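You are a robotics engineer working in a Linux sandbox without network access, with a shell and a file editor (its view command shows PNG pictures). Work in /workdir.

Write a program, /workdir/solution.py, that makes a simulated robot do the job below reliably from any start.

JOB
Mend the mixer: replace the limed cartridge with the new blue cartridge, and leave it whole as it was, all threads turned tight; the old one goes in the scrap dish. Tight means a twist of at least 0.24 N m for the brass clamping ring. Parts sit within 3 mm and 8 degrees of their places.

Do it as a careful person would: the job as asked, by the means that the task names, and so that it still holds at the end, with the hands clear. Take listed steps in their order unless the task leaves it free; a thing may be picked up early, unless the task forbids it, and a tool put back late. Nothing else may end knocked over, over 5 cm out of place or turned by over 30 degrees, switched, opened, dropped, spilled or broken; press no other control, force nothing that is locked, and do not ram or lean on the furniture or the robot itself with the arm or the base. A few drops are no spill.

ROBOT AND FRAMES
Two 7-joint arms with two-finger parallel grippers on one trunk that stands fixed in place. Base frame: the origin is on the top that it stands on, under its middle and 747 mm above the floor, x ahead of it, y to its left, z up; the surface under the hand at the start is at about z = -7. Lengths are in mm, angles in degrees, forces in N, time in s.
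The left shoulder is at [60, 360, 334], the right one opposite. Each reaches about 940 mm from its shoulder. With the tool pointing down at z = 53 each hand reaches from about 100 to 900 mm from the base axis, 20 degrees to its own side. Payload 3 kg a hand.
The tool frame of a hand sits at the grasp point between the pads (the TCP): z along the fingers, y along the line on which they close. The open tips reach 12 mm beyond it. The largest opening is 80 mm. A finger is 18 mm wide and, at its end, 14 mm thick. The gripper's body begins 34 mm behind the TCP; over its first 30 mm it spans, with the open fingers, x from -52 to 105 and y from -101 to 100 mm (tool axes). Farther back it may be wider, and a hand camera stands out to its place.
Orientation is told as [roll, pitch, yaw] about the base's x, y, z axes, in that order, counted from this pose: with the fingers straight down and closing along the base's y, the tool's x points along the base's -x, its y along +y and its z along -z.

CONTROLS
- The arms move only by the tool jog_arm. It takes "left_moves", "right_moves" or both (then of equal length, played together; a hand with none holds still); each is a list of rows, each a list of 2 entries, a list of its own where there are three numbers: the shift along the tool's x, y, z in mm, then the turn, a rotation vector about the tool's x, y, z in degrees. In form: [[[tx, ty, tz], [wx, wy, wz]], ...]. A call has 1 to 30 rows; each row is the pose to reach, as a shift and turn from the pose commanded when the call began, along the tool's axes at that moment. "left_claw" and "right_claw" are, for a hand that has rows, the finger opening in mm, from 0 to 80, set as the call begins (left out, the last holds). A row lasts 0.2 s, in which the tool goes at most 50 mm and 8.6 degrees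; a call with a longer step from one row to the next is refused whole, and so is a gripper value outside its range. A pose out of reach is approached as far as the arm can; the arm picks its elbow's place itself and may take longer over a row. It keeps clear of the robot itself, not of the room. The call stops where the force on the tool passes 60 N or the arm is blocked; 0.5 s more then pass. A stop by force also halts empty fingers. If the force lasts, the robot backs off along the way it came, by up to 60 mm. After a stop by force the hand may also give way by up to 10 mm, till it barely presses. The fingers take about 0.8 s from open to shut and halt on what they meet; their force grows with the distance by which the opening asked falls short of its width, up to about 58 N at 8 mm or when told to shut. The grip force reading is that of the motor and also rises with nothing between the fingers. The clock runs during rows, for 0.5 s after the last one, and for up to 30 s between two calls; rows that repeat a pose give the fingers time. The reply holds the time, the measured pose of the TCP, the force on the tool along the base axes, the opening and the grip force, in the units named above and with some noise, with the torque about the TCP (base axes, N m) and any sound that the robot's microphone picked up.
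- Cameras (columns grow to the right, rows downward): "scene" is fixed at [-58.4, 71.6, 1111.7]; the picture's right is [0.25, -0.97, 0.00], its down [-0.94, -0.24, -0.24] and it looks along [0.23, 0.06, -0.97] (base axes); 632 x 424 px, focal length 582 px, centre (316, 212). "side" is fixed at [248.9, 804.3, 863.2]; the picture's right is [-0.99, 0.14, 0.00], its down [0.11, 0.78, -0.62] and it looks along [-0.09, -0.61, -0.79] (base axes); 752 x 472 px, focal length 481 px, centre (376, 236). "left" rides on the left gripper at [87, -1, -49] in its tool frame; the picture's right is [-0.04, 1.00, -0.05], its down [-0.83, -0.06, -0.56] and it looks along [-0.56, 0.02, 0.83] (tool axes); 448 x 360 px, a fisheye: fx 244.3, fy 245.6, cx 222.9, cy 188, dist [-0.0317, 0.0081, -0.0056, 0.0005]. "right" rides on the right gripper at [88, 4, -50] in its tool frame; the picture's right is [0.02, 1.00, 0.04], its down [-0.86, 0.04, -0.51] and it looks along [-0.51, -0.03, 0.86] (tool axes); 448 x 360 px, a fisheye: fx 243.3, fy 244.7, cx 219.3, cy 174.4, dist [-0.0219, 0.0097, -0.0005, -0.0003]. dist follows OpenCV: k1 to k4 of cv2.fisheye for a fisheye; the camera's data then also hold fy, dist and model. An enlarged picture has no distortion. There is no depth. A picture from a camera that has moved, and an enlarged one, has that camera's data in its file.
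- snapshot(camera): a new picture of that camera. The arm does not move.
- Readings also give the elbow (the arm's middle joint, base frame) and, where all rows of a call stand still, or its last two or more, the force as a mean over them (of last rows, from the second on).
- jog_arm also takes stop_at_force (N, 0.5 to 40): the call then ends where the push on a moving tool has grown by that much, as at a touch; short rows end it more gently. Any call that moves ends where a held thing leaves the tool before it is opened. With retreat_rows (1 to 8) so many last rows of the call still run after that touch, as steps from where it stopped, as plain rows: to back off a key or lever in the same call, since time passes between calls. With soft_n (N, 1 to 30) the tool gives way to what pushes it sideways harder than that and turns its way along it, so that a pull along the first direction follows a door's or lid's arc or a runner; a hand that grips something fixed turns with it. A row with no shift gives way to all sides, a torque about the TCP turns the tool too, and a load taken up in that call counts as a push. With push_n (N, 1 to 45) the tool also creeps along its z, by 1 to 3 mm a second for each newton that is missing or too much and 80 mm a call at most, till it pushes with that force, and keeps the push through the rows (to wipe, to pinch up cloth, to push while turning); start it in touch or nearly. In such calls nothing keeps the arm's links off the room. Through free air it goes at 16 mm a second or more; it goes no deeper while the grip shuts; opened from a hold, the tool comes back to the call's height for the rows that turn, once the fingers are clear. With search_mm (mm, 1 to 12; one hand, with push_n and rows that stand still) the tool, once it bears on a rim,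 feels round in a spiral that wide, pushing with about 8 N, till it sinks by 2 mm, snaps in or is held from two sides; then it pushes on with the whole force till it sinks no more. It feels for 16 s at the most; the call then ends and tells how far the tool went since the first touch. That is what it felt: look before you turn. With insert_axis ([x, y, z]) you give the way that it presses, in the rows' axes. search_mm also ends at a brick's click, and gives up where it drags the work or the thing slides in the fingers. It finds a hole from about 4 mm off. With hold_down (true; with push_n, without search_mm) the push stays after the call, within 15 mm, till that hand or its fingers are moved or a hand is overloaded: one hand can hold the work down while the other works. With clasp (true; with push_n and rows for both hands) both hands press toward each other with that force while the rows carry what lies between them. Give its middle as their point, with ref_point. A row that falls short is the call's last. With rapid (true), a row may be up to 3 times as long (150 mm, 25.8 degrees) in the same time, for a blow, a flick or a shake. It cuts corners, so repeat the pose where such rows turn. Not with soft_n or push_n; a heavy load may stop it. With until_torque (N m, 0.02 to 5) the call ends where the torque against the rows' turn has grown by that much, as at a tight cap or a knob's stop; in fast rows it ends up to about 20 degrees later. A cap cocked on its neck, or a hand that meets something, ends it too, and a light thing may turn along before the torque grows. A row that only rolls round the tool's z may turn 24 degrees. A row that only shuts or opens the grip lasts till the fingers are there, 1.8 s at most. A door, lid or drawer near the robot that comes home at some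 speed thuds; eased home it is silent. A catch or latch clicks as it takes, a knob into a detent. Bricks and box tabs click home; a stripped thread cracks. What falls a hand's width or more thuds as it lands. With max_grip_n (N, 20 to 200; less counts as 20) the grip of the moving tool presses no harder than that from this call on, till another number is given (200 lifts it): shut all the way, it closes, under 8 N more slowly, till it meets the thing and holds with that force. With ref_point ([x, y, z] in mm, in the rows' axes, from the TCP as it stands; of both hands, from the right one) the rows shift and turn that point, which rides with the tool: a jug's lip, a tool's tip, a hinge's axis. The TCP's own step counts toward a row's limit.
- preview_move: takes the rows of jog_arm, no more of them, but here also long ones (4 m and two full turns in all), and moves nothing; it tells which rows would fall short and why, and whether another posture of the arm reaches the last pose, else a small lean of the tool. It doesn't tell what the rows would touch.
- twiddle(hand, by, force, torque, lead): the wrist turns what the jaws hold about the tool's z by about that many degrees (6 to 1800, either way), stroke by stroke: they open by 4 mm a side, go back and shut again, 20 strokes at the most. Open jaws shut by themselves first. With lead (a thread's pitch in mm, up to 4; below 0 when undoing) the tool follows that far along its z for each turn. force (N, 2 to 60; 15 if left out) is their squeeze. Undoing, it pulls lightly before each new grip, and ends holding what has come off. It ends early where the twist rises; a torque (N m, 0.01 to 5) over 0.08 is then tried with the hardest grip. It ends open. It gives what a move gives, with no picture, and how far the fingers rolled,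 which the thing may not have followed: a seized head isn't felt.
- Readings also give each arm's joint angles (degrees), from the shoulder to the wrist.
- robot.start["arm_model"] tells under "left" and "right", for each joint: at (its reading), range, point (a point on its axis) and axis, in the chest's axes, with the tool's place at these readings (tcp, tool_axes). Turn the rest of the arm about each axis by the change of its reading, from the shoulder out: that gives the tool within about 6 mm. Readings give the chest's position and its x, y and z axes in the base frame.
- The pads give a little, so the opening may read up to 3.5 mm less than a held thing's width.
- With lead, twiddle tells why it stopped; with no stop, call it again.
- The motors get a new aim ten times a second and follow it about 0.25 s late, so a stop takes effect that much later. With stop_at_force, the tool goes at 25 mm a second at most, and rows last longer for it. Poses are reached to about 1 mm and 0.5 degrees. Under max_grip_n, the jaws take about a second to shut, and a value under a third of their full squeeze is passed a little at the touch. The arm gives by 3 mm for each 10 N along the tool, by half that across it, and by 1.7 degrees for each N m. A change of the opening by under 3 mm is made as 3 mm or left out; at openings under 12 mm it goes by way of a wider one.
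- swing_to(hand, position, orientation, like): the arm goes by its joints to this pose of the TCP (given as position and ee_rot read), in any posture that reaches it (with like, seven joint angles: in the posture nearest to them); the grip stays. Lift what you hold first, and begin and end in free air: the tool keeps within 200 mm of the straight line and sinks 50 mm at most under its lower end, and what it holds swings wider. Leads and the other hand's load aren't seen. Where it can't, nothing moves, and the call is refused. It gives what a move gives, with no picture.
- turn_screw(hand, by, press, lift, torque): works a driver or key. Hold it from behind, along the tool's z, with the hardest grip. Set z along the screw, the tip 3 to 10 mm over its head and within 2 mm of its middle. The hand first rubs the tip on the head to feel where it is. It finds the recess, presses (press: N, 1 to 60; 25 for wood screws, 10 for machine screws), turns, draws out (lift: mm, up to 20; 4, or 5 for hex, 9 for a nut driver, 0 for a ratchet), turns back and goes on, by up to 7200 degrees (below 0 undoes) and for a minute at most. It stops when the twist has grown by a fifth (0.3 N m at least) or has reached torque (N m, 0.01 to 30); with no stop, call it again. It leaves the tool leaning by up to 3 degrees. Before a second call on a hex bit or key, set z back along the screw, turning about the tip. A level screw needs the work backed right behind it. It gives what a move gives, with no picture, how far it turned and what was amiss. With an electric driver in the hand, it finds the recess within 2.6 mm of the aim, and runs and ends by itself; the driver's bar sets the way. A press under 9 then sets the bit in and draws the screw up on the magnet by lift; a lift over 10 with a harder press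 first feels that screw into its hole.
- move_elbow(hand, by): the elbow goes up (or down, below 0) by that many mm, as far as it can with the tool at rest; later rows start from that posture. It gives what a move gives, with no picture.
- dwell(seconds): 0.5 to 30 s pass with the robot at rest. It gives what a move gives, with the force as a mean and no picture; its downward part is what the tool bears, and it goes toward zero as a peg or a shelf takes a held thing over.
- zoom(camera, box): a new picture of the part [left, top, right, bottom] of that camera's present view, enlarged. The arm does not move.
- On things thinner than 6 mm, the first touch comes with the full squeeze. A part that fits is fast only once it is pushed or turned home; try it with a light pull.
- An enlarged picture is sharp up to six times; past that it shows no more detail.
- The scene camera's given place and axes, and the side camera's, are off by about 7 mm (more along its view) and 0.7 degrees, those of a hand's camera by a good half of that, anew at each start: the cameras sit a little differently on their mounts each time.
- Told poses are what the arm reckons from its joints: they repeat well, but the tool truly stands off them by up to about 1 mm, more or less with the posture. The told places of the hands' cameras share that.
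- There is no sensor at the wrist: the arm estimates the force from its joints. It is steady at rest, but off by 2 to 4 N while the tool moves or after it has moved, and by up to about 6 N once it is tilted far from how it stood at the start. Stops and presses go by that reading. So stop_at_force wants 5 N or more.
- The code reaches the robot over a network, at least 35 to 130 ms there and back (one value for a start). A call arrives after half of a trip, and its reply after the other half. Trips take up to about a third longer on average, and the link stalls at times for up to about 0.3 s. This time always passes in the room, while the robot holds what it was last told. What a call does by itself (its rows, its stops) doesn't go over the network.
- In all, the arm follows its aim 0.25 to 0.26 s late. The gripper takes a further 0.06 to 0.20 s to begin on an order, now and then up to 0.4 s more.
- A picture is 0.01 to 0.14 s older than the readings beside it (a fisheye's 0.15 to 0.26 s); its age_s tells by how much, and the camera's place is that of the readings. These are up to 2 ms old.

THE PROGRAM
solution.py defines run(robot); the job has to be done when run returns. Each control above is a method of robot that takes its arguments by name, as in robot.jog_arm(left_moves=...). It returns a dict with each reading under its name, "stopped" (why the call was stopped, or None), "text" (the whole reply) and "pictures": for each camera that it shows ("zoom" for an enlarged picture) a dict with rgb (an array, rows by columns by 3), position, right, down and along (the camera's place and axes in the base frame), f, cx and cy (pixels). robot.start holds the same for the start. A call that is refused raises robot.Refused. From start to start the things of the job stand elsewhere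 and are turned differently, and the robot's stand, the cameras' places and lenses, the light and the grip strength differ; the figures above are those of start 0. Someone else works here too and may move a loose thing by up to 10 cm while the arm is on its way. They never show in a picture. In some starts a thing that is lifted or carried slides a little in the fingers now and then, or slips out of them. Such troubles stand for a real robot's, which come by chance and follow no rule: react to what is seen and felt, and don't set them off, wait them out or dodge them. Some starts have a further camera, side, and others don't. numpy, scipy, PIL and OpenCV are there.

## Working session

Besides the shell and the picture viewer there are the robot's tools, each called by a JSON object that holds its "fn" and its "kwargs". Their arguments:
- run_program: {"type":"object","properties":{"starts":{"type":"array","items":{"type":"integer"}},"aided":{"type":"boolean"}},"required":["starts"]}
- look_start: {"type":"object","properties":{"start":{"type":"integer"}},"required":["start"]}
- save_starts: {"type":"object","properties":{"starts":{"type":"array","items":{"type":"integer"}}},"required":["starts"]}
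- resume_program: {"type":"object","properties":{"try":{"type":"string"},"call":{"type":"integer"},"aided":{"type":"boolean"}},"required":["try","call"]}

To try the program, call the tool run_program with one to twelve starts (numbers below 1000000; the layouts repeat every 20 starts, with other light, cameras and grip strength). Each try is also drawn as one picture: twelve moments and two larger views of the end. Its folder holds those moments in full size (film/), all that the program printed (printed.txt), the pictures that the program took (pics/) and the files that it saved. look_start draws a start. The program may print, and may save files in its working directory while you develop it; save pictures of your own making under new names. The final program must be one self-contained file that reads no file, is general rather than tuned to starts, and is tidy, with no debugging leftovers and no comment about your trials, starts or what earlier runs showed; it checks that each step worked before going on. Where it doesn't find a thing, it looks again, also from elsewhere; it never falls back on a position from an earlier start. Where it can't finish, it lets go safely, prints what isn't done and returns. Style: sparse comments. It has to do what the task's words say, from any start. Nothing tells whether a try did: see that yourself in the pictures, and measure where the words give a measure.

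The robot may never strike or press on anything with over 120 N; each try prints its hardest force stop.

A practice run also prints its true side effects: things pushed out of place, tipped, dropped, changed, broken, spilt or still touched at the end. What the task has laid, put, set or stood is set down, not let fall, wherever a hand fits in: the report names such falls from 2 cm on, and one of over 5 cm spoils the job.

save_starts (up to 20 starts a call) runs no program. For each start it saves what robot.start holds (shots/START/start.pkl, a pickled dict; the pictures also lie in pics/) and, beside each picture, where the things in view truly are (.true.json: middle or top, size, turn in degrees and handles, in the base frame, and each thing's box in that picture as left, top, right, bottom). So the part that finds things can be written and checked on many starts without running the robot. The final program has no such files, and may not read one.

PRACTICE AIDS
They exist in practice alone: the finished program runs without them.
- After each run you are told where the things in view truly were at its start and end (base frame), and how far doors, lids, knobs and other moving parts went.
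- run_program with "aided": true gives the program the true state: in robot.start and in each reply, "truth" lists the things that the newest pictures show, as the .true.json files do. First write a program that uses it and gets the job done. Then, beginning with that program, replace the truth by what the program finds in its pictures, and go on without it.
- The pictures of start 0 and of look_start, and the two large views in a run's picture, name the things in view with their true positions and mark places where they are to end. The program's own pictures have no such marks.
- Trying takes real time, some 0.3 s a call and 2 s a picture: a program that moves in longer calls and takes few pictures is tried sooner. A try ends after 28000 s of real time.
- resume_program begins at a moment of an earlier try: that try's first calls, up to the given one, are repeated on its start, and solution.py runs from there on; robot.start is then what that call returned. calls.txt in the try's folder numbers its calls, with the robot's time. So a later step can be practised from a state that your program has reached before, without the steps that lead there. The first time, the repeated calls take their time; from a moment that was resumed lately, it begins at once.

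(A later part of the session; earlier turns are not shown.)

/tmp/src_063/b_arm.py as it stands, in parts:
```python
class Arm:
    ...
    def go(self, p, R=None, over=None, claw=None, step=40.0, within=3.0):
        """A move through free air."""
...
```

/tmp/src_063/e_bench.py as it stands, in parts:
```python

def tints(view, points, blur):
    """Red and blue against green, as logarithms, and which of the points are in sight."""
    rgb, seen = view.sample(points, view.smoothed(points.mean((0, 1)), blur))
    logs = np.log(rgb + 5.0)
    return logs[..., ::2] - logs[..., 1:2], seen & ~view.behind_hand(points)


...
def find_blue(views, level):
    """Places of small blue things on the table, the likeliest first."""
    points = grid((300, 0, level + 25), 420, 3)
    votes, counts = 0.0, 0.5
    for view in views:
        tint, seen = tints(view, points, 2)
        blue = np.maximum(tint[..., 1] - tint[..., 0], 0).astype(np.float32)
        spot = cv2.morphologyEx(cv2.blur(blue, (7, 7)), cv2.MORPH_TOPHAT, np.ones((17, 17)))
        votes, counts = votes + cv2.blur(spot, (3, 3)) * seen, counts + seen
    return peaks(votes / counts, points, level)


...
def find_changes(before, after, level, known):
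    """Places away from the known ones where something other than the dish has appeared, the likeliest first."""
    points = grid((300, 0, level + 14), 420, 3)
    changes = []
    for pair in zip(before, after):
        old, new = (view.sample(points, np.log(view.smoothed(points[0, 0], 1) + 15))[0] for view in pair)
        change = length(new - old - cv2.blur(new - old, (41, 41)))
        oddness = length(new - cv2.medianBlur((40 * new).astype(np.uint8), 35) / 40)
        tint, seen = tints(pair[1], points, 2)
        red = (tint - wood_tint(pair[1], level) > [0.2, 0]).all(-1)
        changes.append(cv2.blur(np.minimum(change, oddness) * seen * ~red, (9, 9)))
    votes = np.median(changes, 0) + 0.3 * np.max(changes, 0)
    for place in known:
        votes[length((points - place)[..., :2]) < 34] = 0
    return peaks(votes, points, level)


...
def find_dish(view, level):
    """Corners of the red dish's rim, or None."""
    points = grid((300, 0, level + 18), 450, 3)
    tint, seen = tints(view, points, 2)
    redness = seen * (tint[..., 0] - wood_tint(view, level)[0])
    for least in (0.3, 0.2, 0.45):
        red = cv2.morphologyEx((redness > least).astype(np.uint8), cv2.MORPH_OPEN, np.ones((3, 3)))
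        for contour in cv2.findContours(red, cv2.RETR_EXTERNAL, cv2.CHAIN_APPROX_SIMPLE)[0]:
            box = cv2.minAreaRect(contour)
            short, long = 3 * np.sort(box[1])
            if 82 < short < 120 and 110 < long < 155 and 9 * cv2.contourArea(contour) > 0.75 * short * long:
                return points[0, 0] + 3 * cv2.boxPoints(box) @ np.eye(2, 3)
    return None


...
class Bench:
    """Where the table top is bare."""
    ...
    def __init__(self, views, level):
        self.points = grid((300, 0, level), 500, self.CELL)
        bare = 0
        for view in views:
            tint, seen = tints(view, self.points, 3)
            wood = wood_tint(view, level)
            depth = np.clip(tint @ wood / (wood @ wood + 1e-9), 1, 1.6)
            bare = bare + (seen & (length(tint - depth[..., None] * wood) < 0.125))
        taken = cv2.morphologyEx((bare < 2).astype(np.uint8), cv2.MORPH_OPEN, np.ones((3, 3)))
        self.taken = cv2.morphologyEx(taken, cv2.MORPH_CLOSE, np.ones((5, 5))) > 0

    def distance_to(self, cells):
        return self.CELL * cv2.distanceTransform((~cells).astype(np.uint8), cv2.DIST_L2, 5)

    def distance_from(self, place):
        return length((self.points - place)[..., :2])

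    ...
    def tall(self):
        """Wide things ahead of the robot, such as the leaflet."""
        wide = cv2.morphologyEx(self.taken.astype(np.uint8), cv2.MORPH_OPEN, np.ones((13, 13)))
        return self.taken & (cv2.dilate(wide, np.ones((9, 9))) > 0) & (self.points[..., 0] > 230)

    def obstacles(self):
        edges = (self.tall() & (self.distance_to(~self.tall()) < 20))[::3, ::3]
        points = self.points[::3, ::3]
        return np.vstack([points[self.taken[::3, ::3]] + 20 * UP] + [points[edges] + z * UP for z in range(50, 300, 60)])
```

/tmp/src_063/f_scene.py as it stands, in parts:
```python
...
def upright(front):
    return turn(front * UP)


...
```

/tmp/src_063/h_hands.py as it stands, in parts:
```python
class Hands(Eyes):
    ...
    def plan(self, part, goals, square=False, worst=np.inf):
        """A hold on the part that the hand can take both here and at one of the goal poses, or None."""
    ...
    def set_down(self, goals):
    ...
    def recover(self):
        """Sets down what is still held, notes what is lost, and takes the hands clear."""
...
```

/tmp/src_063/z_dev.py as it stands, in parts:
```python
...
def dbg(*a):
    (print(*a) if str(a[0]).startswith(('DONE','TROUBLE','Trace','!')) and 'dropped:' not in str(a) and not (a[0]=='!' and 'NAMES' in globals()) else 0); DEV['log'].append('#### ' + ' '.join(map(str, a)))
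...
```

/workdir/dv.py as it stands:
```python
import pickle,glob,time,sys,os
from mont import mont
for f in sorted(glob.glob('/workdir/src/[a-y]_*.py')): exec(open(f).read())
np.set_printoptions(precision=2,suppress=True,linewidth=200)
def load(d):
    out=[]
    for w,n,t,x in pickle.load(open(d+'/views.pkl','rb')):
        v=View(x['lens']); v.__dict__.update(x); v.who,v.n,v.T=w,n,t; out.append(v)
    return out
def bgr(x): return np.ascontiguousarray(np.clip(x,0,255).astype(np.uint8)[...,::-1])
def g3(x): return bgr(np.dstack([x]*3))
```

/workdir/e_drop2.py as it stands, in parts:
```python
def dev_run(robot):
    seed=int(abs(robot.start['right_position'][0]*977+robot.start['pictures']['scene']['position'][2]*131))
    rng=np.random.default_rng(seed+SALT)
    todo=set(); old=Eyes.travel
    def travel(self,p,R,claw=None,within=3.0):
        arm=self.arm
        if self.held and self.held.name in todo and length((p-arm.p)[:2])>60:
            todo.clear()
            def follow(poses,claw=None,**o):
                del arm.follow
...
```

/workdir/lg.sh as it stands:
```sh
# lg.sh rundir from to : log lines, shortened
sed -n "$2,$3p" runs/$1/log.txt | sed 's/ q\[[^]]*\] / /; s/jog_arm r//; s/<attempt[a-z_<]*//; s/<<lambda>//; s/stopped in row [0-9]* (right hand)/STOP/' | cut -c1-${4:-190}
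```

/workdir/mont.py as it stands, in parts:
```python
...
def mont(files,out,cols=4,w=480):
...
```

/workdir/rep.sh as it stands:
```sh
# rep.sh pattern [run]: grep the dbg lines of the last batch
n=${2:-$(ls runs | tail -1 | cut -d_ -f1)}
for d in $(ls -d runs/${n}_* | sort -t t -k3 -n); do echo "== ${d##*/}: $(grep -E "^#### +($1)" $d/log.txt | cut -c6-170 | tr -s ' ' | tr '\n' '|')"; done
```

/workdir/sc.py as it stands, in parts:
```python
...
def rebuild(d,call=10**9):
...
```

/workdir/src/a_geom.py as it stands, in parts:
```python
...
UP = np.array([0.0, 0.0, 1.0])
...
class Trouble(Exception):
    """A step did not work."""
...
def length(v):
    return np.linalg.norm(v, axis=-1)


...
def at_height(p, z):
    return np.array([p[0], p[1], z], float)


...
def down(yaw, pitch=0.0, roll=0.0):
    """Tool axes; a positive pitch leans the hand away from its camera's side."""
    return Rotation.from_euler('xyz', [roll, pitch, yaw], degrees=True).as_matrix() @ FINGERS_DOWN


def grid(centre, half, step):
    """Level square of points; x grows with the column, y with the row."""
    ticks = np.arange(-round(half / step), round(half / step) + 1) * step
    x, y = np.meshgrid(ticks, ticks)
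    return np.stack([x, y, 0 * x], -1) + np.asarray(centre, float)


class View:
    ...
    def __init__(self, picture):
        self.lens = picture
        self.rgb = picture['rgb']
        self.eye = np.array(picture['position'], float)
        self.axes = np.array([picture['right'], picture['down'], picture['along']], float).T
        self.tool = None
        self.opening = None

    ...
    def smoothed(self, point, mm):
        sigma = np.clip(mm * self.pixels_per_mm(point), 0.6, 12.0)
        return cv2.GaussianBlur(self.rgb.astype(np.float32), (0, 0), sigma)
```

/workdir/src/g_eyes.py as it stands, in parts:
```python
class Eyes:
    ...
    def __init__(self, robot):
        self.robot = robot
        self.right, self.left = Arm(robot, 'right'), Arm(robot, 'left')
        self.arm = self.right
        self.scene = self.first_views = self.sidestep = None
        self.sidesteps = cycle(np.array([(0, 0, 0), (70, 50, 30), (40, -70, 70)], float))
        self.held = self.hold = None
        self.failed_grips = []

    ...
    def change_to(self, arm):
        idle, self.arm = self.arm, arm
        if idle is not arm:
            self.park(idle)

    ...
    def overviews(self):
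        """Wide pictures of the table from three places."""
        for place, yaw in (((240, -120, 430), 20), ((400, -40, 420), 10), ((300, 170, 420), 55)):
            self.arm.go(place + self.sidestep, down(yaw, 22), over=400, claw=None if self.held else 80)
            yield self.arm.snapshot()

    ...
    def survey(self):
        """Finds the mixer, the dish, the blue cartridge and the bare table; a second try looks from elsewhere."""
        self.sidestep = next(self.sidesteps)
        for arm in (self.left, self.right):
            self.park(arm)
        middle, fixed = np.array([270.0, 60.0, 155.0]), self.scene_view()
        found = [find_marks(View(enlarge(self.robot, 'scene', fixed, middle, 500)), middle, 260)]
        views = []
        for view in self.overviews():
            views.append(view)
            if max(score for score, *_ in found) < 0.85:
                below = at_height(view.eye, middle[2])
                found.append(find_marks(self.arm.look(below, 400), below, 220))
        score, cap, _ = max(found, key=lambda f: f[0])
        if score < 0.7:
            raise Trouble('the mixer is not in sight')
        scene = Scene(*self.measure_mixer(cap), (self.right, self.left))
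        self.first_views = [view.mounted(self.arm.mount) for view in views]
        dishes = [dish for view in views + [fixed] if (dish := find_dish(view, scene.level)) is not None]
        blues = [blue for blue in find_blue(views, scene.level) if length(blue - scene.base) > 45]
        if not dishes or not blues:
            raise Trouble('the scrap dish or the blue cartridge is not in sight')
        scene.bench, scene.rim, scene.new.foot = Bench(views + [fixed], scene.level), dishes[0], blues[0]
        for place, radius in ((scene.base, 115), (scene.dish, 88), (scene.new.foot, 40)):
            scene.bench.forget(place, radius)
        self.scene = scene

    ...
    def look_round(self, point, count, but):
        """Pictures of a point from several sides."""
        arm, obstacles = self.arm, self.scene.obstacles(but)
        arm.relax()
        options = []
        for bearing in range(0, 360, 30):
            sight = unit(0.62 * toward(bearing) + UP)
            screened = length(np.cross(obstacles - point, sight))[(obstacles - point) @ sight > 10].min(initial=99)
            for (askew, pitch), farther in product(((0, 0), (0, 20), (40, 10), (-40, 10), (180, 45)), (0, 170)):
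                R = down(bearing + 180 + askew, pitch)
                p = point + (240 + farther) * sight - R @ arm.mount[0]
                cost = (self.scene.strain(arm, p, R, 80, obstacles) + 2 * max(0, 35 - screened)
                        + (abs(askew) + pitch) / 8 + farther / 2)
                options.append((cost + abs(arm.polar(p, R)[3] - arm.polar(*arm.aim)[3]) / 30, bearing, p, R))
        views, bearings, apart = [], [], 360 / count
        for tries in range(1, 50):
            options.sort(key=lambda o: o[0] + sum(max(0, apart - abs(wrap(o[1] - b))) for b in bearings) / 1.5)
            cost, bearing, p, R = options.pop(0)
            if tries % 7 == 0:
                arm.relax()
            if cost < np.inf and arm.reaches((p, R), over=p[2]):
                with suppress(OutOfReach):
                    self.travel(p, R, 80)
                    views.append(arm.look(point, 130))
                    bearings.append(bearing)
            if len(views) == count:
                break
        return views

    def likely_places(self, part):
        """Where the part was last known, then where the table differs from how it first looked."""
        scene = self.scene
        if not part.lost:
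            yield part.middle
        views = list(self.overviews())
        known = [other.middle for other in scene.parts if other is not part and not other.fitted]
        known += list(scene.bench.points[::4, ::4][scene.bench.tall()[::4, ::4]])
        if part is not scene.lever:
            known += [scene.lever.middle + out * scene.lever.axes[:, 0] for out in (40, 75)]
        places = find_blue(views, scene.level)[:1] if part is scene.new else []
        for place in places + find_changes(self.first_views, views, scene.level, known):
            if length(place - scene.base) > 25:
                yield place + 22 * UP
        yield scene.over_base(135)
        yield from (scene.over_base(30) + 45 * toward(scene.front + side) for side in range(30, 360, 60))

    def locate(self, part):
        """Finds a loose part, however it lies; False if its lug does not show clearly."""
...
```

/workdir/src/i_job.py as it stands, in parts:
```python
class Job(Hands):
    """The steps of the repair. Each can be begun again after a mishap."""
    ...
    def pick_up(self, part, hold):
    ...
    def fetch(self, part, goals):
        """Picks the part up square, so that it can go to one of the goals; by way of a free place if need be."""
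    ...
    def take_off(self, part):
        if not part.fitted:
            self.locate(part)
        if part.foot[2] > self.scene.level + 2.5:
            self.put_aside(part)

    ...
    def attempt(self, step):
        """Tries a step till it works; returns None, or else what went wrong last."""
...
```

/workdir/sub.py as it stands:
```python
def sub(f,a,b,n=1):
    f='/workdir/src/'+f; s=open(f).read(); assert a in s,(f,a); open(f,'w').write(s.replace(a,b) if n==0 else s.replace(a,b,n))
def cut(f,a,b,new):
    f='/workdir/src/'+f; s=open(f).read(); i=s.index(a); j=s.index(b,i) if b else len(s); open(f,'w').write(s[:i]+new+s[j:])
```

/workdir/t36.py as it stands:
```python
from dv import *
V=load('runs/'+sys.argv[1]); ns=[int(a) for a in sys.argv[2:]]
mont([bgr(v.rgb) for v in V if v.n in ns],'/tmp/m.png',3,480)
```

```bash
cd /workdir; sh rep.sh 'askew'; n=$(grep -n '^#### !' runs/064_start112/log.txt | head -1 | cut -d: -f1); sh lg.sh 064_start112 $((n-14)) $((n+16)) 200; grep locate runs/064_start112/log.txt | grep '####' | head -12 | cut -c1-130;  python3 t36.py 064_start112 $(grep -E 'snapshot' runs/064_start112/log.txt | head -7 | cut -d' ' -f1)
```

```text
== 064_start110:  askew -1.5 [0.4 0.3 0. ]|
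== 064_start111:  askew -9.4 [-0.2 0.1 0. ]| askew -0.9 [-0.2 0.2 0. ]|
== 064_start112: 
== 064_start113:  askew -11.2 [0. 0.2 0. ]| askew 0.9 [0.1 0. 0. ]|
44 close<take<pick_up<lift_for  t53.8 {'max_grip_n': 70, 'right_claw': 0.0} p[283.8, 53.6, 134.5] [0.1, -0.4, 14.1] F[0.0, 1.6, 0.9] Tz0.02 w36.6/65.1  
45 work_loose<pick_up<lift_for<put_aside  t54.5  p[283.8, 53.6, 134.5] [0.1, -0.4, 14.1] F[2.4, 5.8, -10.1] Tz0.09 w36.6/65.2  
46 work_loose<pick_up<lift_for<put_aside  t55.3  p[283.8, 53.3, 140.3] [0.1, -0.4, 14.1] F[0.3, -0.6, -2.0] Tz0.0 w36.6/65.1  pop
        T mixer lever [253.0, 46.0, 137.0] y-76.0 t0 z[125.0, 150.0]
####   loose lever 6 0 pop
47 lift_clear<pick_up<lift_for<put_aside  t56.6  p[284.0, 53.3, 168.0] [0.1, -0.4, 14.1] F[0.4, 1.6, -0.9] Tz-0.05 w36.6/65.2  
        T mixer lever [254.0, 46.0, 165.0] y-76.0 t0 z[153.0, 178.0]
48 check_hold<lift_clear<pick_up<lift_for zoom
        T mixer lever [254.0, 46.0, 165.0] y-76.0 t0 z[153.0, 177.0]
####   hold 18 [-0.  -0.   0.3] [-0.1 -0.4 -0.5] 0.54 0.2
49 easiest<set_down<put_aside<take_off preview_move right every row is in reach
        T mixer lever [254.0, 46.0, 165.0] y-76.0 t0 z[152.0, 177.0]
50 travel<carry<set_down<put_aside  t58.6  p[306.4, 117.2, 182.3] [-0.2, -0.2, 14.1] F[0.2, 0.9, 1.0] Tz0.0 w0.0/49.6 STOP: the held thing left the tool; the commanded pose is now the measured  
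        T mixer lever [289.0, 420.0, 6.0] y84.0 t28 z[-20.0, 31.0]
#### ! step: the right hand was STOP: the held thing left the tool; the commanded pose is now the measured one
51 park<recover jog_arm l t59.4  p[399.7, 449.9, 590.4] [0.0, 0.0, 0.0] F[-0.6, -0.9, -0.5] Tz0.01 w79.9/0.1  
        T mixer lever [283.0, 488.0, 3.0] y86.0 t0 z[-10.0, 15.0]
52 recover  t60.5  p[306.1, 116.8, 242.2] [-0.2, -0.2, 14.1] F[-0.3, 1.2, 0.5] Tz-0.17 w0.0/49.4  
53 overviews<likely_places<locate<take_off  t64.0 {'right_claw': 80.0} p[279.1, -190.3, 500.2] [0.0, 22.0, 19.7] F[-0.8, 0.2, -0.3] Tz0.0 w79.9/0.0  
54 overviews<likely_places<locate<take_off snapshot
        T limed cartridge [282.0, 53.0, 101.0] y-76.0 t1 z[66.0, 136.0]
55 overviews<likely_places<locate<take_off  t66.2 {'right_claw': 80.0} p[439.9, -110.0, 489.8] [0.0, 22.2, 10.2] F[-1.5, 2.1, -0.3] Tz0.01 w79.9/0.1  
56 overviews<likely_places<locate<take_off snapshot
57 overviews<likely_places<locate<take_off  t68.8 {'right_claw': 80.0} p[339.6, 100.0, 489.7] [0.0, 22.0, 55.0] F[-1.2, 2.9, 0.4] Tz0.1 w79.9/0.0  
58 overviews<likely_places<locate<take_off snapshot
59 look_round<locate<take_off preview_move right every row is in reach
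60 travel<look_round<locate<take_off  t74.1 {'right_claw': 80.0} p[230.3, 155.5, 154.0] [0.1, 9.9, 10.1] F[-1.1, 0.7, 0.4] Tz0.03 w79.9/0.1  
61 look_round<locate<take_off zoom
62 look_round<locate<take_off preview_move right every row is in reach
63 travel<look_round<locate<take_off  t81.2 {'right_claw': 80.0} p[301.0, 85.4, 198.9] [-0.1, 0.0, -150.0] F[-0.3, 0.3, 2.0] Tz0.15 w79.9/0.0  
64 travel<look_round<locate<take_off  t82.1 {'right_claw': 80.0} p[300.5, 85.2, 168.5] [-0.1, 0.0, -150.0] F[0.0, 0.3, 0.6] Tz0.01 w79.9/0.1  
#### locate lever [287.5  53.6  -9. ] [0. 0. 1.] [ -18.4  -63.4 -176.5] 0.0
#### locate lever [281.8 114.3  26.1] [-0.2  0.9  0.4] [ -24.2   -2.8 -141.3] 0.26
#### locate lever [243.5  21.4  38.2] [-1.  -0.2  0. ] [ -62.5  -95.6 -129.2] 0.29
#### locate lever [211.5 121.   -7.9] [0. 0. 1.] [ -94.5    4.  -175.3] 0.22
#### locate lever [316.8 146.3 -10.4] [0. 0. 1.] [  10.8   29.3 -177.8] 0.2
#### locate lever [280.8  60.1  96.8] [ 0.2 -0.5  0.8] [-25.1 -56.9 -70.7] 0.27
#### locate lever [221.2  24.8  -9.5] [0. 0. 1.] [ -84.8  -92.2 -177. ] 0.0
#### locate lever [270.1 -17.9  -9.5] [0. 0. 1.] [ -35.9 -134.9 -177. ] 0.0
#### locate lever [329.1  13.7  -9.6] [0. 0. 1.] [  23.1 -103.3 -177. ] 0.0
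#### locate lever [286.   53.4  -8.6] [0. 0. 1.] [ -20.   -63.6 -176. ] 0.0
#### locate lever [246.1  72.6  -9.8] [0. 0. 1.] [ -59.9  -44.5 -177.3] 0.0
#### locate lever [247.2  34.4  41.2] [-0.3  0.9 -0.3] [ -58.8  -82.6 -126.2] 0.21
```

View /tmp/m.png

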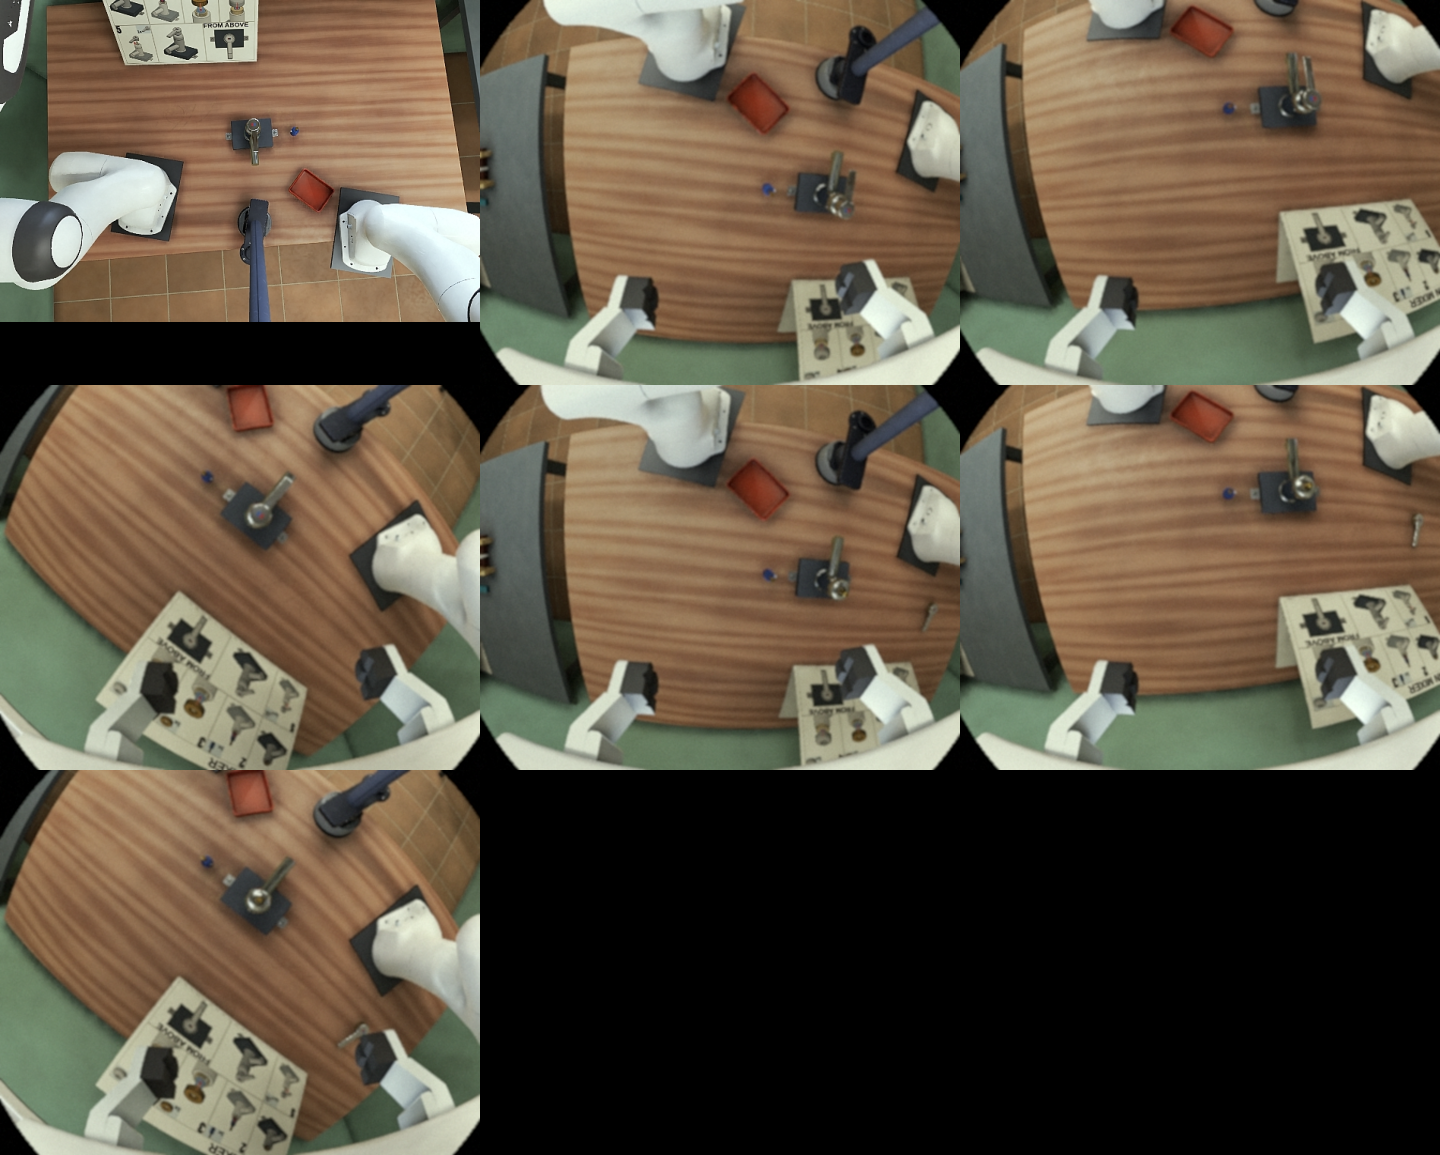

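```bash
cd /workdir; cat > /tmp/p.py <<'E'
import sys; sys.path.insert(0,'/workdir')
from sub import *
sub('e_bench.py',"grid((300, 0, level + 25), 420, 3)","table_grid(level + 25, 3)")
sub('e_bench.py',"grid((300, 0, level + 14), 420, 3)","table_grid(level + 14, 3)")
sub('e_bench.py',"grid((300, 0, level + 18), 450, 3)","table_grid(level + 18, 3)")
sub('e_bench.py',"grid((300, 0, level), 500, self.CELL)","table_grid(level, self.CELL)")
sub('e_bench.py',"view.smoothed(points[0, 0], 1)","view.smoothed(points.mean((0, 1)), 1)")
sub('e_bench.py',"def tints(",'''
def table_grid(height, step):
    """Points over all of the table that the hands can reach."""
    points = grid((0, 0, height), 810, step)
    return points[np.abs(points[:, 0, 1]) < 660][:, points[0, :, 0] > -150]


def tints(''')
sub('g_eyes.py',"(70, 50, 30), (40, -70, 70)","(50, 20, -25), (40, -70, 50)")
sub('g_eyes.py',"""            self.arm.go(place + self.sidestep, down(yaw, 22), over=400, claw=None if self.held else 80)
""","""            with suppress(OutOfReach):
                self.arm.go(place + self.sidestep, down(yaw, 22), over=400, claw=None if self.held else 80)
""")
E
python3 /tmp/p.py; sh b.sh; cat > t38.py <<'E'
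from sc import *
ims=[]
for d in sys.argv[1:]:
    h,sc,arm,V=rebuild(d,40); ov=[v for v in V if v.who.startswith('overviews')]
    t=time.time(); ob=sc.obstacles(); t=time.time()-t
    print(d,len(ob),round(t,3),'blue',np.round(find_blue(ov[:3],sc.level))[:3,:2].tolist(),V[8].T['blue cartridge']['centre'])
    if len(ov)>5: print('   ch',np.round(find_changes(ov[:3],ov[3:6],sc.level,list(sc.bench.points[::4,::4][sc.bench.tall()[::4,::4]])))[:,:2].tolist())
    ims.append(g3(100*sc.bench.taken+120*sc.bench.tall()).transpose(1,0,2)[::-1,::-1].copy())
mont(ims,'/tmp/m.png',4,340)
E
python3 t38.py 064_start112 063_start100 063_start102 063_start103 063_start104 063_start109 061_start96 061_start97
```

```text
064_start112 3448 0.004 blue [[312.0, -87.0]] [313.0, -82.0, 25.0]
   ch [[267.0, 465.0], [306.0, 489.0], [249.0, 507.0], [264.0, 72.0], [267.0, 117.0], [222.0, 468.0]]
063_start100 4132 0.003 blue [[255.0, 156.0], [234.0, 96.0], [198.0, 66.0]] [252.0, 161.0, 33.0]
   ch [[252.0, -153.0], [297.0, -150.0], [213.0, -177.0], [72.0, -147.0], [243.0, 147.0], [165.0, 96.0]]
063_start102 3672 0.002 blue [[108.0, 138.0], [267.0, 207.0], [294.0, 264.0]] [105.0, 138.0, 28.0]
   ch [[372.0, 30.0], [417.0, 36.0], [243.0, 288.0], [207.0, -15.0], [327.0, 21.0], [195.0, 330.0]]
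063_start103 3687 0.003 blue [[339.0, 15.0], [282.0, 174.0], [333.0, 165.0]] [342.0, 18.0, 32.0]
   ch [[393.0, -30.0], [234.0, 264.0], [303.0, 141.0], [306.0, 186.0], [189.0, 270.0], [204.0, -180.0]]
063_start104 3671 0.003 blue [[243.0, 45.0]] [244.0, 48.0, 34.0]
   ch [[384.0, -18.0], [525.0, 102.0], [288.0, 36.0], [393.0, 90.0], [309.0, 303.0], [303.0, 252.0]]
063_start109 4066 0.003 blue [[333.0, 9.0]] [333.0, 15.0, 34.0]
   ch [[366.0, -195.0], [408.0, -213.0], [282.0, -78.0], [321.0, -186.0], [294.0, -141.0], [258.0, -39.0]]
061_start96 3326 0.003 blue [[219.0, -183.0], [759.0, 501.0]] [216.0, -183.0, 35.0]
   ch [[453.0, -90.0], [255.0, 159.0], [291.0, -6.0], [108.0, -105.0], [300.0, 162.0], [285.0, 39.0]]
061_start97 3626 0.003 blue [[390.0, -12.0], [762.0, 513.0]] [391.0, -10.0, 35.0]
   ch [[363.0, -150.0], [546.0, -93.0], [249.0, 180.0], [198.0, 177.0], [222.0, -156.0], [240.0, 33.0]]
```

View /tmp/m.png

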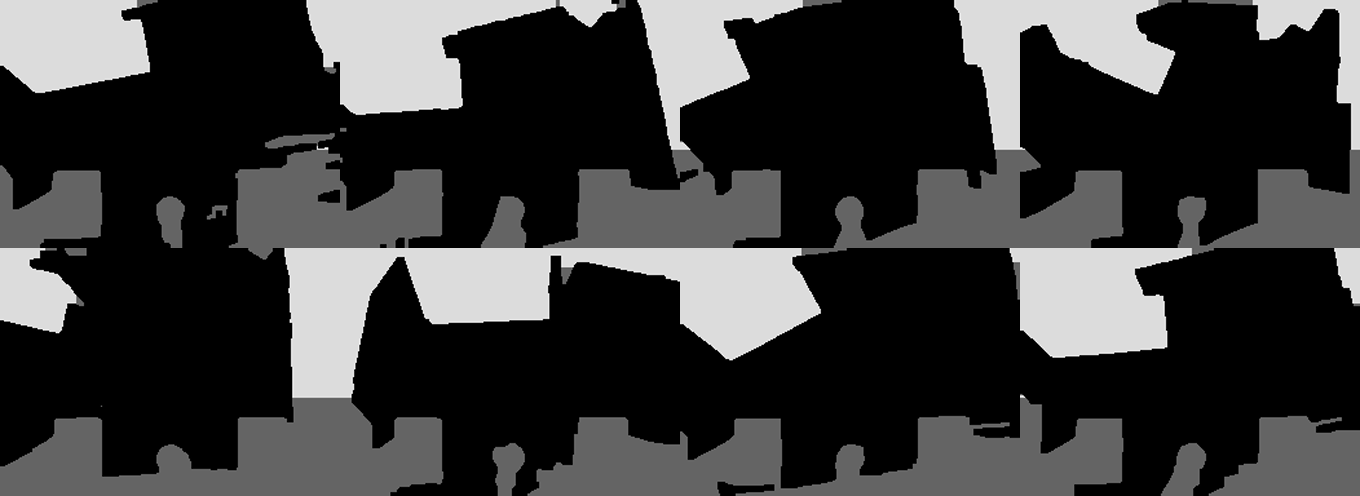

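```bash
cd /workdir; cat > /tmp/p.py <<'E'
import sys; sys.path.insert(0,'/workdir')
from sub import *
cut('e_bench.py',"    def obstacles(self):",None,'''    def near_bare(self, place):
        return not self.taken[self.distance_from(place) < 45].all()

    def obstacles(self):
        """Points along the borders of what is not bare table."""
        low, high = (self.points[::3, ::3][(cells & (self.distance_to(~cells) < depth))[::3, ::3]]
                     for cells, depth in ((self.taken, 50), (self.tall(), 20)))
        return np.vstack([low + 20 * UP] + [high + z * UP for z in range(50, 300, 60)])
''')
cut('g_eyes.py',"        dishes = [dish for view","        for place, radius in",'''        scene.bench = Bench(views + [fixed], scene.level)
        dishes = [dish for view in views + [fixed] if (dish := find_dish(view, scene.level)) is not None]
        blues = [blue for blue in find_blue(views, scene.level) if length(blue - scene.base) > 45 and scene.bench.near_bare(blue)]
        if not dishes or not blues:
            raise Trouble('the scrap dish or the blue cartridge is not in sight')
        scene.rim, scene.new.foot = dishes[0], blues[0]
''')
sub('g_eyes.py',"            if length(place - scene.base) > 25:","            if length(place - scene.base) > 25 and scene.bench.near_bare(place):")
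sub('g_eyes.py',"find_blue(views, scene.level)[:1] if","find_blue(views, scene.level)[:2] if")
E
python3 /tmp/p.py
cat > e.py <<'E'

def dev_run(robot):
    seed=int(abs(robot.start['right_position'][0]*977+robot.start['pictures']['scene']['position'][2]*131))
    rng=np.random.default_rng(seed)
    Job.TRIES=3; j=Job(robot); j.survey(); s=j.scene; res=[]
    spots=[(270,490),(330,330),(420,-480),(660,-150)]; rng.shuffle(spots)
    for part,spot in zip((s.lever,s.shroud,s.new,s.lever),spots):
        spot=at_height(spot,s.level)
        if s.bench.taken[s.bench.distance_from(spot)<50].any(): res.append('taken'); continue
        def far():
            j.take_off(part); j.locate(part); j.change_to(j.left if spot[1]>200 else j.right)
            goals=[(spot,upright(f)) for f in ((0,90) if part is s.lever else range(0,360,30))]
            hold=j.plan(part,goals)
            if not hold: raise Trouble('no way out')
            keep=part.foot; j.pick_up(part,hold); j.set_down(goals); part.foot=keep; part.lost=True; j.change_to(j.right); dbg('. DROP',part.name,spot)
        if j.attempt(far): res.append('skip'); continue
        bad=j.attempt(lambda:j.fetch(part,[(part.seat,upright(s.front))]))
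        res.append('%s %s %s'%(part.name,spot[:2],bad or 'ok')); dbg('. FAIL' if bad else '. OK',part.name); j.recover()
    print(res)
E
sh b.sh e.py
```

```text
(no output)
```

{"fn": "run_program", "kwargs": {"starts": [112,113,106], "aided": true}}

```text
start 112: the program ran to its end; ended at 857 s after 535 calls; force stops 0; side effects: none; picture: runs/065_start112/film.png
truly, at the start (base frame, mm): blue cartridge middle [313.0, -82.0, 25.0], turned -164.0 degrees; chrome shroud middle [284.0, 53.0, 101.0], turned -76.0 degrees; mixer lever middle [253.0, 46.0, 132.0], turned -76.0 degrees; scrap dish top [131.0, -165.0, -6.0], turned -118.0 degrees; basin mixer leaflet middle [594.0, 316.0, 132.0], turned -79.0 degrees
truly, at the end (base frame, mm): blue cartridge middle [329.0, -104.0, 25.0], turned -150.0 degrees; brass clamping ring middle [284.0, 53.0, 99.0], turned 91.0 degrees; chrome shroud middle [444.0, -64.0, 2.0], turned -120.0 degrees; mixer lever middle [220.0, 208.0, 3.0], turned -76.0 degrees; limed cartridge middle [282.0, 53.0, 101.0], turned -76.0 degrees; scrap dish top [131.0, -165.0, -6.0], turned -118.0 degrees; basin mixer leaflet middle [594.0, 316.0, 132.0], turned -79.0 degrees
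! step: the hand cannot get at the lever
! step: the left hand was stopped in row 8 (left hand): the held thing left the tool; the commanded pose is now the measured one
['lever [270. 490.] ok', 'shroud [ 420. -480.] ok', 'blue cartridge [ 660. -150.] ok', 'lever [330. 330.] ok']
calls 535 time 857.0

start 113: the program ran to its end; ended at 732 s after 518 calls; force stops 0; side effects: none; picture: runs/065_start113/film.png
truly, at the start (base frame, mm): blue cartridge middle [358.0, 74.0, 37.0], turned 122.0 degrees; chrome shroud middle [294.0, 169.0, 121.0], turned -102.0 degrees; mixer lever middle [260.0, 177.0, 155.0], turned -102.0 degrees; scrap dish top [241.0, -4.0, 2.0], turned -136.0 degrees; basin mixer leaflet middle [615.0, 369.0, 138.0], turned -88.0 degrees
truly, at the end (base frame, mm): blue cartridge middle [385.0, 52.0, 37.0], turned 150.0 degrees; brass clamping ring middle [294.0, 169.0, 118.0], turned -48.0 degrees; chrome shroud middle [310.0, -125.0, 10.0], turned -90.0 degrees; mixer lever middle [407.0, -68.0, 12.0], turned -101.0 degrees; limed cartridge middle [292.0, 170.0, 121.0], turned -102.0 degrees; scrap dish top [241.0, -4.0, 2.0], turned -136.0 degrees; red scrap dish middle [241.0, -4.0, 9.0], turned -136.0 degrees
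! step: the hand cannot get at the lever
['lever [ 420. -480.] ok', 'shroud [ 660. -150.] ok', 'blue cartridge [330. 330.] ok', 'lever [270. 490.] ok']
calls 518 time 731.6

start 106: the program ran to its end; ended at 1628 s after 989 calls; force stops 1, the hardest at 60 N; side effects: none; picture: runs/065_start106/film.png
truly, at the start (base frame, mm): blue cartridge middle [162.0, 38.0, 26.0], turned 75.0 degrees; chrome shroud middle [305.0, 139.0, 101.0], turned -95.0 degrees; mixer lever middle [274.0, 141.0, 131.0], turned -95.0 degrees; scrap dish top [238.0, -96.0, -4.0], turned -120.0 degrees; basin mixer leaflet middle [660.0, 383.0, 121.0], turned -98.0 degrees
truly, at the end (base frame, mm): blue cartridge middle [504.0, 27.0, 26.0], turned 120.0 degrees; brass clamping ring middle [305.0, 139.0, 99.0], turned 167.0 degrees; chrome shroud middle [396.0, 0.0, 3.0], turned -120.0 degrees; mixer lever middle [270.0, 522.0, 4.0], turned -180.0 degrees; limed cartridge middle [303.0, 139.0, 101.0], turned -95.0 degrees; scrap dish top [238.0, -96.0, -4.0], turned -120.0 degrees; red scrap dish middle [238.0, -96.0, 3.0], turned -120.0 degrees
! step: the right hand was stopped in row 13 (right hand): the held thing left the tool; the commanded pose is now the measured one
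! step: the lever is not to be found
! step: the lever is not to be found
! step: the lever is not to be found
['lever [ 660. -150.] ok', 'shroud [330. 330.] ok', 'blue cartridge [ 420. -480.] ok', 'lever [270. 490.] the lever is not to be found']
calls 989 time 1627.7
```

```bash
cd /workdir; python3 ev.py 065_start106 '' 6; n=$(grep -nE 'passed|60 N|over 60|force on the tool pass' runs/065_start106/log.txt | head -1 | cut -d: -f1); echo $n; grep -n 'stopped' runs/065_start106/log.txt | grep -v 'changed by as much' | cut -c1-330
```

```text
== 065_start106
524/379 DROP lever [270 490 -8.2]
541/395 locate lever [281 197 -7.9] [0 0 1] 0.0 T [270 522 4] y-180 t0
645/498 locate lever [432 -564 8.2] [1 -0.1 0.1] 0.32 T [270 522 4] y-180 t0 (87 sh)
703/555 locate lever [304 138 113] [0 0 1] 0.0 T [270 522 4] y-180 t0 (46 sh)
714/565 locate lever [273 119 -8.1] [0 0 1] 0.0 T [270 522 4] y-180 t0
724/574 locate lever [299 73 12] [-0.1 -1 0.1] 0.28 T [270 522 4] y-180 t0
   ... 32 1162/986 FAIL lever
519
98:76 travel<carry<set_down<far jog_arm r t101.0  p[605.6, -104.0, 37.7] [-0.1, 0.1, 77.8] F[2.4, -0.5, -2.2] Tz-0.15 w0.0/32.0 q[29, 37, -4, 114, 4, 29, -56] stopped in row 13 (right hand): the held thing left the tool; the commanded pose is now the measured 
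100:#### ! step: the right hand was stopped in row 13 (right hand): the held thing left the tool; the commanded pose is now the measured one
207:153 travel<carry<set_down<recover jog_arm r t240.8  p[595.7, -97.3, 47.4] [0.2, 0.4, 110.7] F[3.3, 0.7, 0.5] Tz-0.04 w0.0/30.5 q[11, 36, 15, 115, -18, 31, -73] stopped in row 4 (right hand): the held thing left the tool; the commanded pose is now the measured  
519:376 rub_off<let_go<set_down<far jog_arm l t618.8  p[269.4, 489.4, 7.3] [0.0, -24.8, -90.1] F[1.5, 0.0, 0.8] Tz-0.16 w55.8/0.0 q[-10, 17, -20, 163, 64, 30, -185] stopped in row 1 (left hand): the force on the tool passed its limit at 60 N (the readings are from  
```

```bash
cd /workdir; sed -n 505,530p runs/065_start106/log.txt | cut -c1-230 | sed 's/stopped in.*//'; python3 t36.py 065_start106 $(sed -n 524,541p runs/065_start106/log.txt | grep -E 'snapshot' | cut -d' ' -f1)
```

```text
369 travel<carry<set_down<far jog_arm l t602.2  p[602.0, 257.3, 323.2] [-0.1, -24.7, -86.8] F[1.3, -2.5, -0.4] Tz-0.14 w36.0/41.3 q[-6, 0, 11, 122, 29, 58, -98]  
        T mixer lever [601.0, 288.0, 319.0] y-177.0 t0 z[307.0, 331.0]
370 travel<carry<set_down<far jog_arm l t608.8  p[269.4, 489.2, 227.9] [0.0, -24.9, -89.6] F[0.7, -0.9, 0.9] Tz0.09 w36.0/40.7 q[-28, -39, -18, 169, 8, 65, -134]  
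        T mixer lever [269.0, 521.0, 223.0] y-179.0 t0 z[211.0, 236.0]
371 travel<carry<set_down<far jog_arm l t611.2  p[270.1, 489.9, 38.0] [0.0, -24.8, -89.6] F[1.1, -0.7, 0.5] Tz-0.03 w36.0/41.3 q[-8, 8, -25, 167, 52, 31, -174]  
        T mixer lever [270.0, 522.0, 33.0] y-179.0 t0 z[21.0, 46.0]
372 lower<set_down<far<attempt jog_arm l t612.9 {'stop_at_force': 10.0} p[269.6, 489.9, 17.1] [0.0, -24.8, -89.5] F[0.3, -1.5, 0.8] Tz0.1 w36.0/41.6 q[-10, 15, -22, 164, 61, 31, -182]  
        T mixer lever [270.0, 522.0, 12.0] y-179.0 t0 z[0.0, 25.0]
373 lower<set_down<far<attempt jog_arm l t615.6 {'stop_at_force': 7.0} p[269.6, 490.5, 9.2] [0.0, -24.8, -89.5] F[0.6, -0.8, 2.6] Tz-0.01 w36.0/40.9 q[-10, 17, -21, 163, 64, 31, -184] 
        T mixer lever [270.0, 522.0, 4.0] y-179.0 t0 z[-8.0, 16.0]
374 lower<set_down<far<attempt jog_arm l t616.9 {'stop_at_force': 7.0} p[269.5, 490.4, 9.2] [-0.2, -24.8, -89.5] F[0.4, -1.6, 1.9] Tz0.04 w36.0/41.1 q[-10, 17, -21, 163, 64, 31, -184] 
####   set 1.0
375 open<let_go<set_down<far jog_arm l t617.8 {'left_claw': 56.0} p[269.2, 489.4, 8.8] [-0.2, -24.8, -90.0] F[1.4, -1.1, 2.1] Tz-0.05 w55.8/0.1 q[-10, 17, -21, 163, 63, 30, -184]  
        T mixer lever [270.0, 522.0, 4.0] y-180.0 t0 z[-8.0, 16.0]
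376 rub_off<let_go<set_down<far jog_arm l t618.8  p[269.4, 489.4, 7.3] [0.0, -24.8, -90.1] F[1.5, 0.0, 0.8] Tz-0.16 w55.8/0.0 q[-10, 17, -20, 163, 64, 30, -185] 
####   clings 3.5 [ 0.2  0.  -1.5]
377 rub_off<let_go<set_down<far jog_arm l t620.7  p[268.6, 489.8, 7.0] [0.0, -24.8, -90.0] F[0.4, -0.3, 9.7] Tz-0.26 w56.1/1.4 q[-10, 17, -20, 163, 64, 30, -185]  
378 let_go<set_down<far<attempt jog_arm l t621.9  p[268.6, 488.4, 59.6] [-0.2, -24.8, -90.0] F[0.1, -0.6, 0.3] Tz-0.13 w55.8/0.0 q[-8, 1, -28, 170, 41, 32, -166]  
379 park<change_to<far<attempt jog_arm l t627.5  p[401.4, 450.0, 588.9] [0.0, 0.0, 0.2] F[0.2, 0.2, -0.5] Tz-0.02 w55.8/0.1 q[-46, -35, 19, 111, 11, 102, -28]  
#### . DROP lever [270.  490.   -8.2]
380 overviews<likely_places<locate<fetch jog_arm r t630.6 {'right_claw': 80.0} p[240.9, -119.1, 431.5] [0.2, 22.2, 20.1] F[1.7, -0.9, -1.5] Tz-0.1 w79.9/0.0 q[68, -36, -17, 135, 3, 98, 35]  
381 overviews<likely_places<locate<fetch snapshot
382 overviews<likely_places<locate<fetch jog_arm r t632.9 {'right_claw': 80.0} p[401.1, -38.8, 421.1] [0.1, 22.3, 10.0] F[2.5, -1.0, 1.9] Tz-0.25 w79.9/0.1 q[64, -4, -24, 108, 9, 95, 29]  
383 overviews<likely_places<locate<fetch snapshot
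384 overviews<likely_places<locate<fetch jog_arm r t635.5 {'right_claw': 80.0} p[300.3, 171.2, 421.8] [0.4, 21.9, 55.2] F[1.9, -1.3, 1.5] Tz-0.18 w79.9/0.0 q[76, 21, -15, 75, 8, 106, 6]  
385 overviews<likely_places<locate<fetch snapshot
```

View /tmp/m.png

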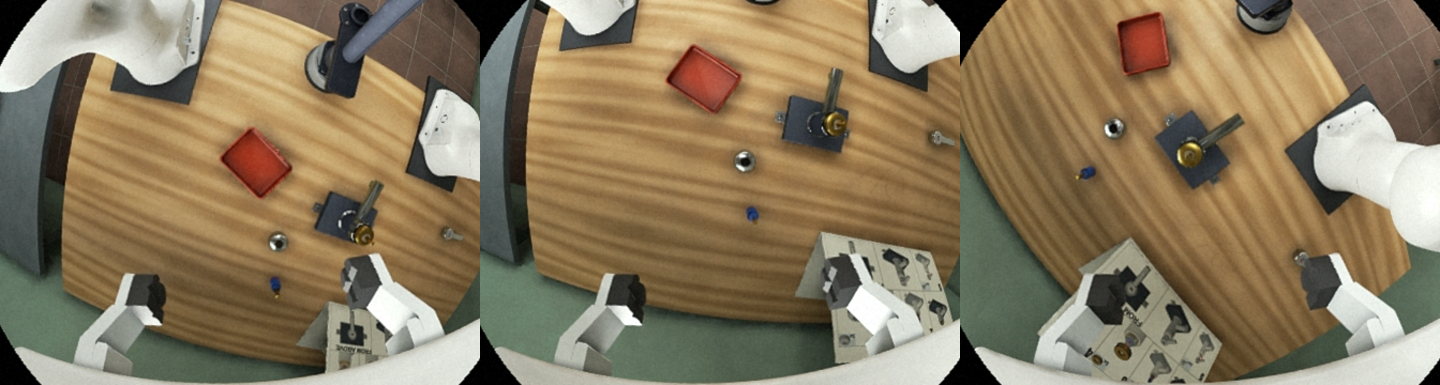

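```bash
cd /workdir; sed -n 542,645p runs/065_start106/log.txt | cut -c1-200 | sed -E 's/^[0-9]+ [a-z_<]+ //; s/row [0-9, ]+//g; s/short by.*//' | uniq -c | cut -c1-170 | head -30;  sed -n '/DROP lever \[270/,/locate lever/p' runs/065_start112/log.txt | cut -c1-200 | sed -E 's/^[0-9]+ [a-z_<]+ //; s/row [0-9, ]+//g; s/short by.*//' | uniq -c | cut -c1-170 | tail -14
```

```text
      1 396 look_round<locate<fetch<<lambda> preview_move right right hand would fall short: (: the arm would meet the other arm; 
      1 397 look_round<locate<fetch<<lambda> preview_move right every row is in reach
      1 jog_arm r t682.5 {'right_claw': 80.0} p[285.0, 382.4, 155.1] [0.1, 10.0, 20.1] F[1.8, -0.5, -1.2] Tz-0.08 w79.9/0.1 q[50, 74, 57, 42, -46, 86, 64]  
      1 399 look_round<locate<fetch<<lambda> zoom
      1 400 look_round<locate<fetch<<lambda> preview_move right right hand would fall short: (: the arm is stretched; 
      1 401 look_round<locate<fetch<<lambda> preview_move right right hand would fall short: (: the arm is stretched; 
      1 402 look_round<locate<fetch<<lambda> preview_move right right hand would fall short: (: the arm would meet the other arm; 
      1 403 look_round<locate<fetch<<lambda> preview_move right right hand would fall short: (: the arm would meet the other arm; 
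      1 404 look_round<locate<fetch<<lambda> preview_move right right hand would fall short: (: the arm would meet the other arm; 
      1 405 look_round<locate<fetch<<lambda> preview_move right right hand would fall short: (: the arm would meet the other arm; 
      1 406 look_round<locate<fetch<<lambda> preview_move right right hand would fall short: (: the arm would meet the other arm; 
      1 407 look_round<locate<fetch<<lambda> preview_move right right hand would fall short: (: the arm would meet the other arm; 
      1 408 look_round<locate<fetch<<lambda> preview_move right right hand would fall short: (: the arm would meet the other arm; 
      1 409 look_round<locate<fetch<<lambda> preview_move right right hand would fall short: (: the arm would meet the other arm; 
      1 410 look_round<locate<fetch<<lambda> preview_move right right hand would fall short: (: the arm would meet the other arm; 
      1 411 look_round<locate<fetch<<lambda> preview_move right right hand would fall short: (: the arm would meet the other arm; 
      1 412 look_round<locate<fetch<<lambda> preview_move right right hand would fall short: (: the arm would meet the other arm; 
      1 413 look_round<locate<fetch<<lambda> preview_move right right hand would fall short: (: the arm is stretched; 
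      1 414 look_round<locate<fetch<<lambda> preview_move right right hand would fall short: (: the arm would meet the other arm; 
      1 415 look_round<locate<fetch<<lambda> preview_move right right hand would fall short: (: the arm is stretched; 
      1 416 look_round<locate<fetch<<lambda> preview_move right right hand would fall short: (: the arm would meet the other arm; 
      1 417 look_round<locate<fetch<<lambda> preview_move right right hand would fall short: (: the arm would meet the other arm; 
      1 418 look_round<locate<fetch<<lambda> preview_move right right hand would fall short: (: the arm is stretched; 
      1 419 look_round<locate<fetch<<lambda> preview_move right right hand would fall short: (: the arm would meet the other arm; 
      1 420 look_round<locate<fetch<<lambda> preview_move right right hand would fall short: (: the arm would meet the other arm; 
      1 421 look_round<locate<fetch<<lambda> preview_move right right hand would fall short: (: the arm would meet the other arm; 
      1 422 look_round<locate<fetch<<lambda> preview_move right right hand would fall short: (: the arm would meet the other arm; 
      1 423 look_round<locate<fetch<<lambda> preview_move right right hand would fall short: (: the arm is stretched; 
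      1 424 look_round<locate<fetch<<lambda> preview_move right right hand would fall short: (: the arm would meet the other arm; 
      1 425 look_round<locate<fetch<<lambda> preview_move right right hand would fall short: (: the arm would meet the other arm; 
      1 112 look_round<locate<fetch<<lambda> preview_move right right hand would fall short: (: the arm is stretched; 
      1 113 look_round<locate<fetch<<lambda> preview_move right right hand would fall short: (: the arm is stretched; 
      1 114 look_round<locate<fetch<<lambda> preview_move right right hand would fall short: (: the arm is stretched; 
      1 115 look_round<locate<fetch<<lambda> preview_move right every row is in reach
      1 jog_arm r t155.1 {'right_claw': 80.0} p[256.9, 397.6, 298.8] [2.9, 3.4, 37.8] F[-0.6, 1.0, -0.6] Tz0.07 w79.9/0.1 q[76, 61, -5, 27, 9, 93, 36]  
      1 jog_arm r t158.4 {'right_claw': 80.0} p[236.2, 424.1, 153.7] [-0.1, 9.8, -10.0] F[0.7, 1.1, 1.2] Tz0.15 w79.9/0.1 q[66, 75, 33, 29, -22, 81, 90]  
      1 118 look_round<locate<fetch<<lambda> zoom
      1 119 look_round<locate<fetch<<lambda> preview_move right right hand would fall short: (: the arm is stretched; 
      1 120 look_round<locate<fetch<<lambda> preview_move right right hand would fall short: (: the arm would meet the other arm; 
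      1 121 look_round<locate<fetch<<lambda> preview_move right right hand would fall short: (: the arm would meet the other arm; 
      1 122 look_round<locate<fetch<<lambda> preview_move right every row is in reach
      1 jog_arm r t165.2 {'right_claw': 80.0} p[300.5, 410.7, 153.3] [0.0, 10.1, -169.9] F[-1.1, 1.4, 0.8] Tz0.0 w79.9/0.1 q[56, 68, 42, 48, -51, 73, -100]  
      1 124 look_round<locate<fetch<<lambda> zoom
      1 #### locate lever [269.5 489.4  -9.6] [0. 0. 1.] [ 19.2 272.7  -0.2] 0.47
```

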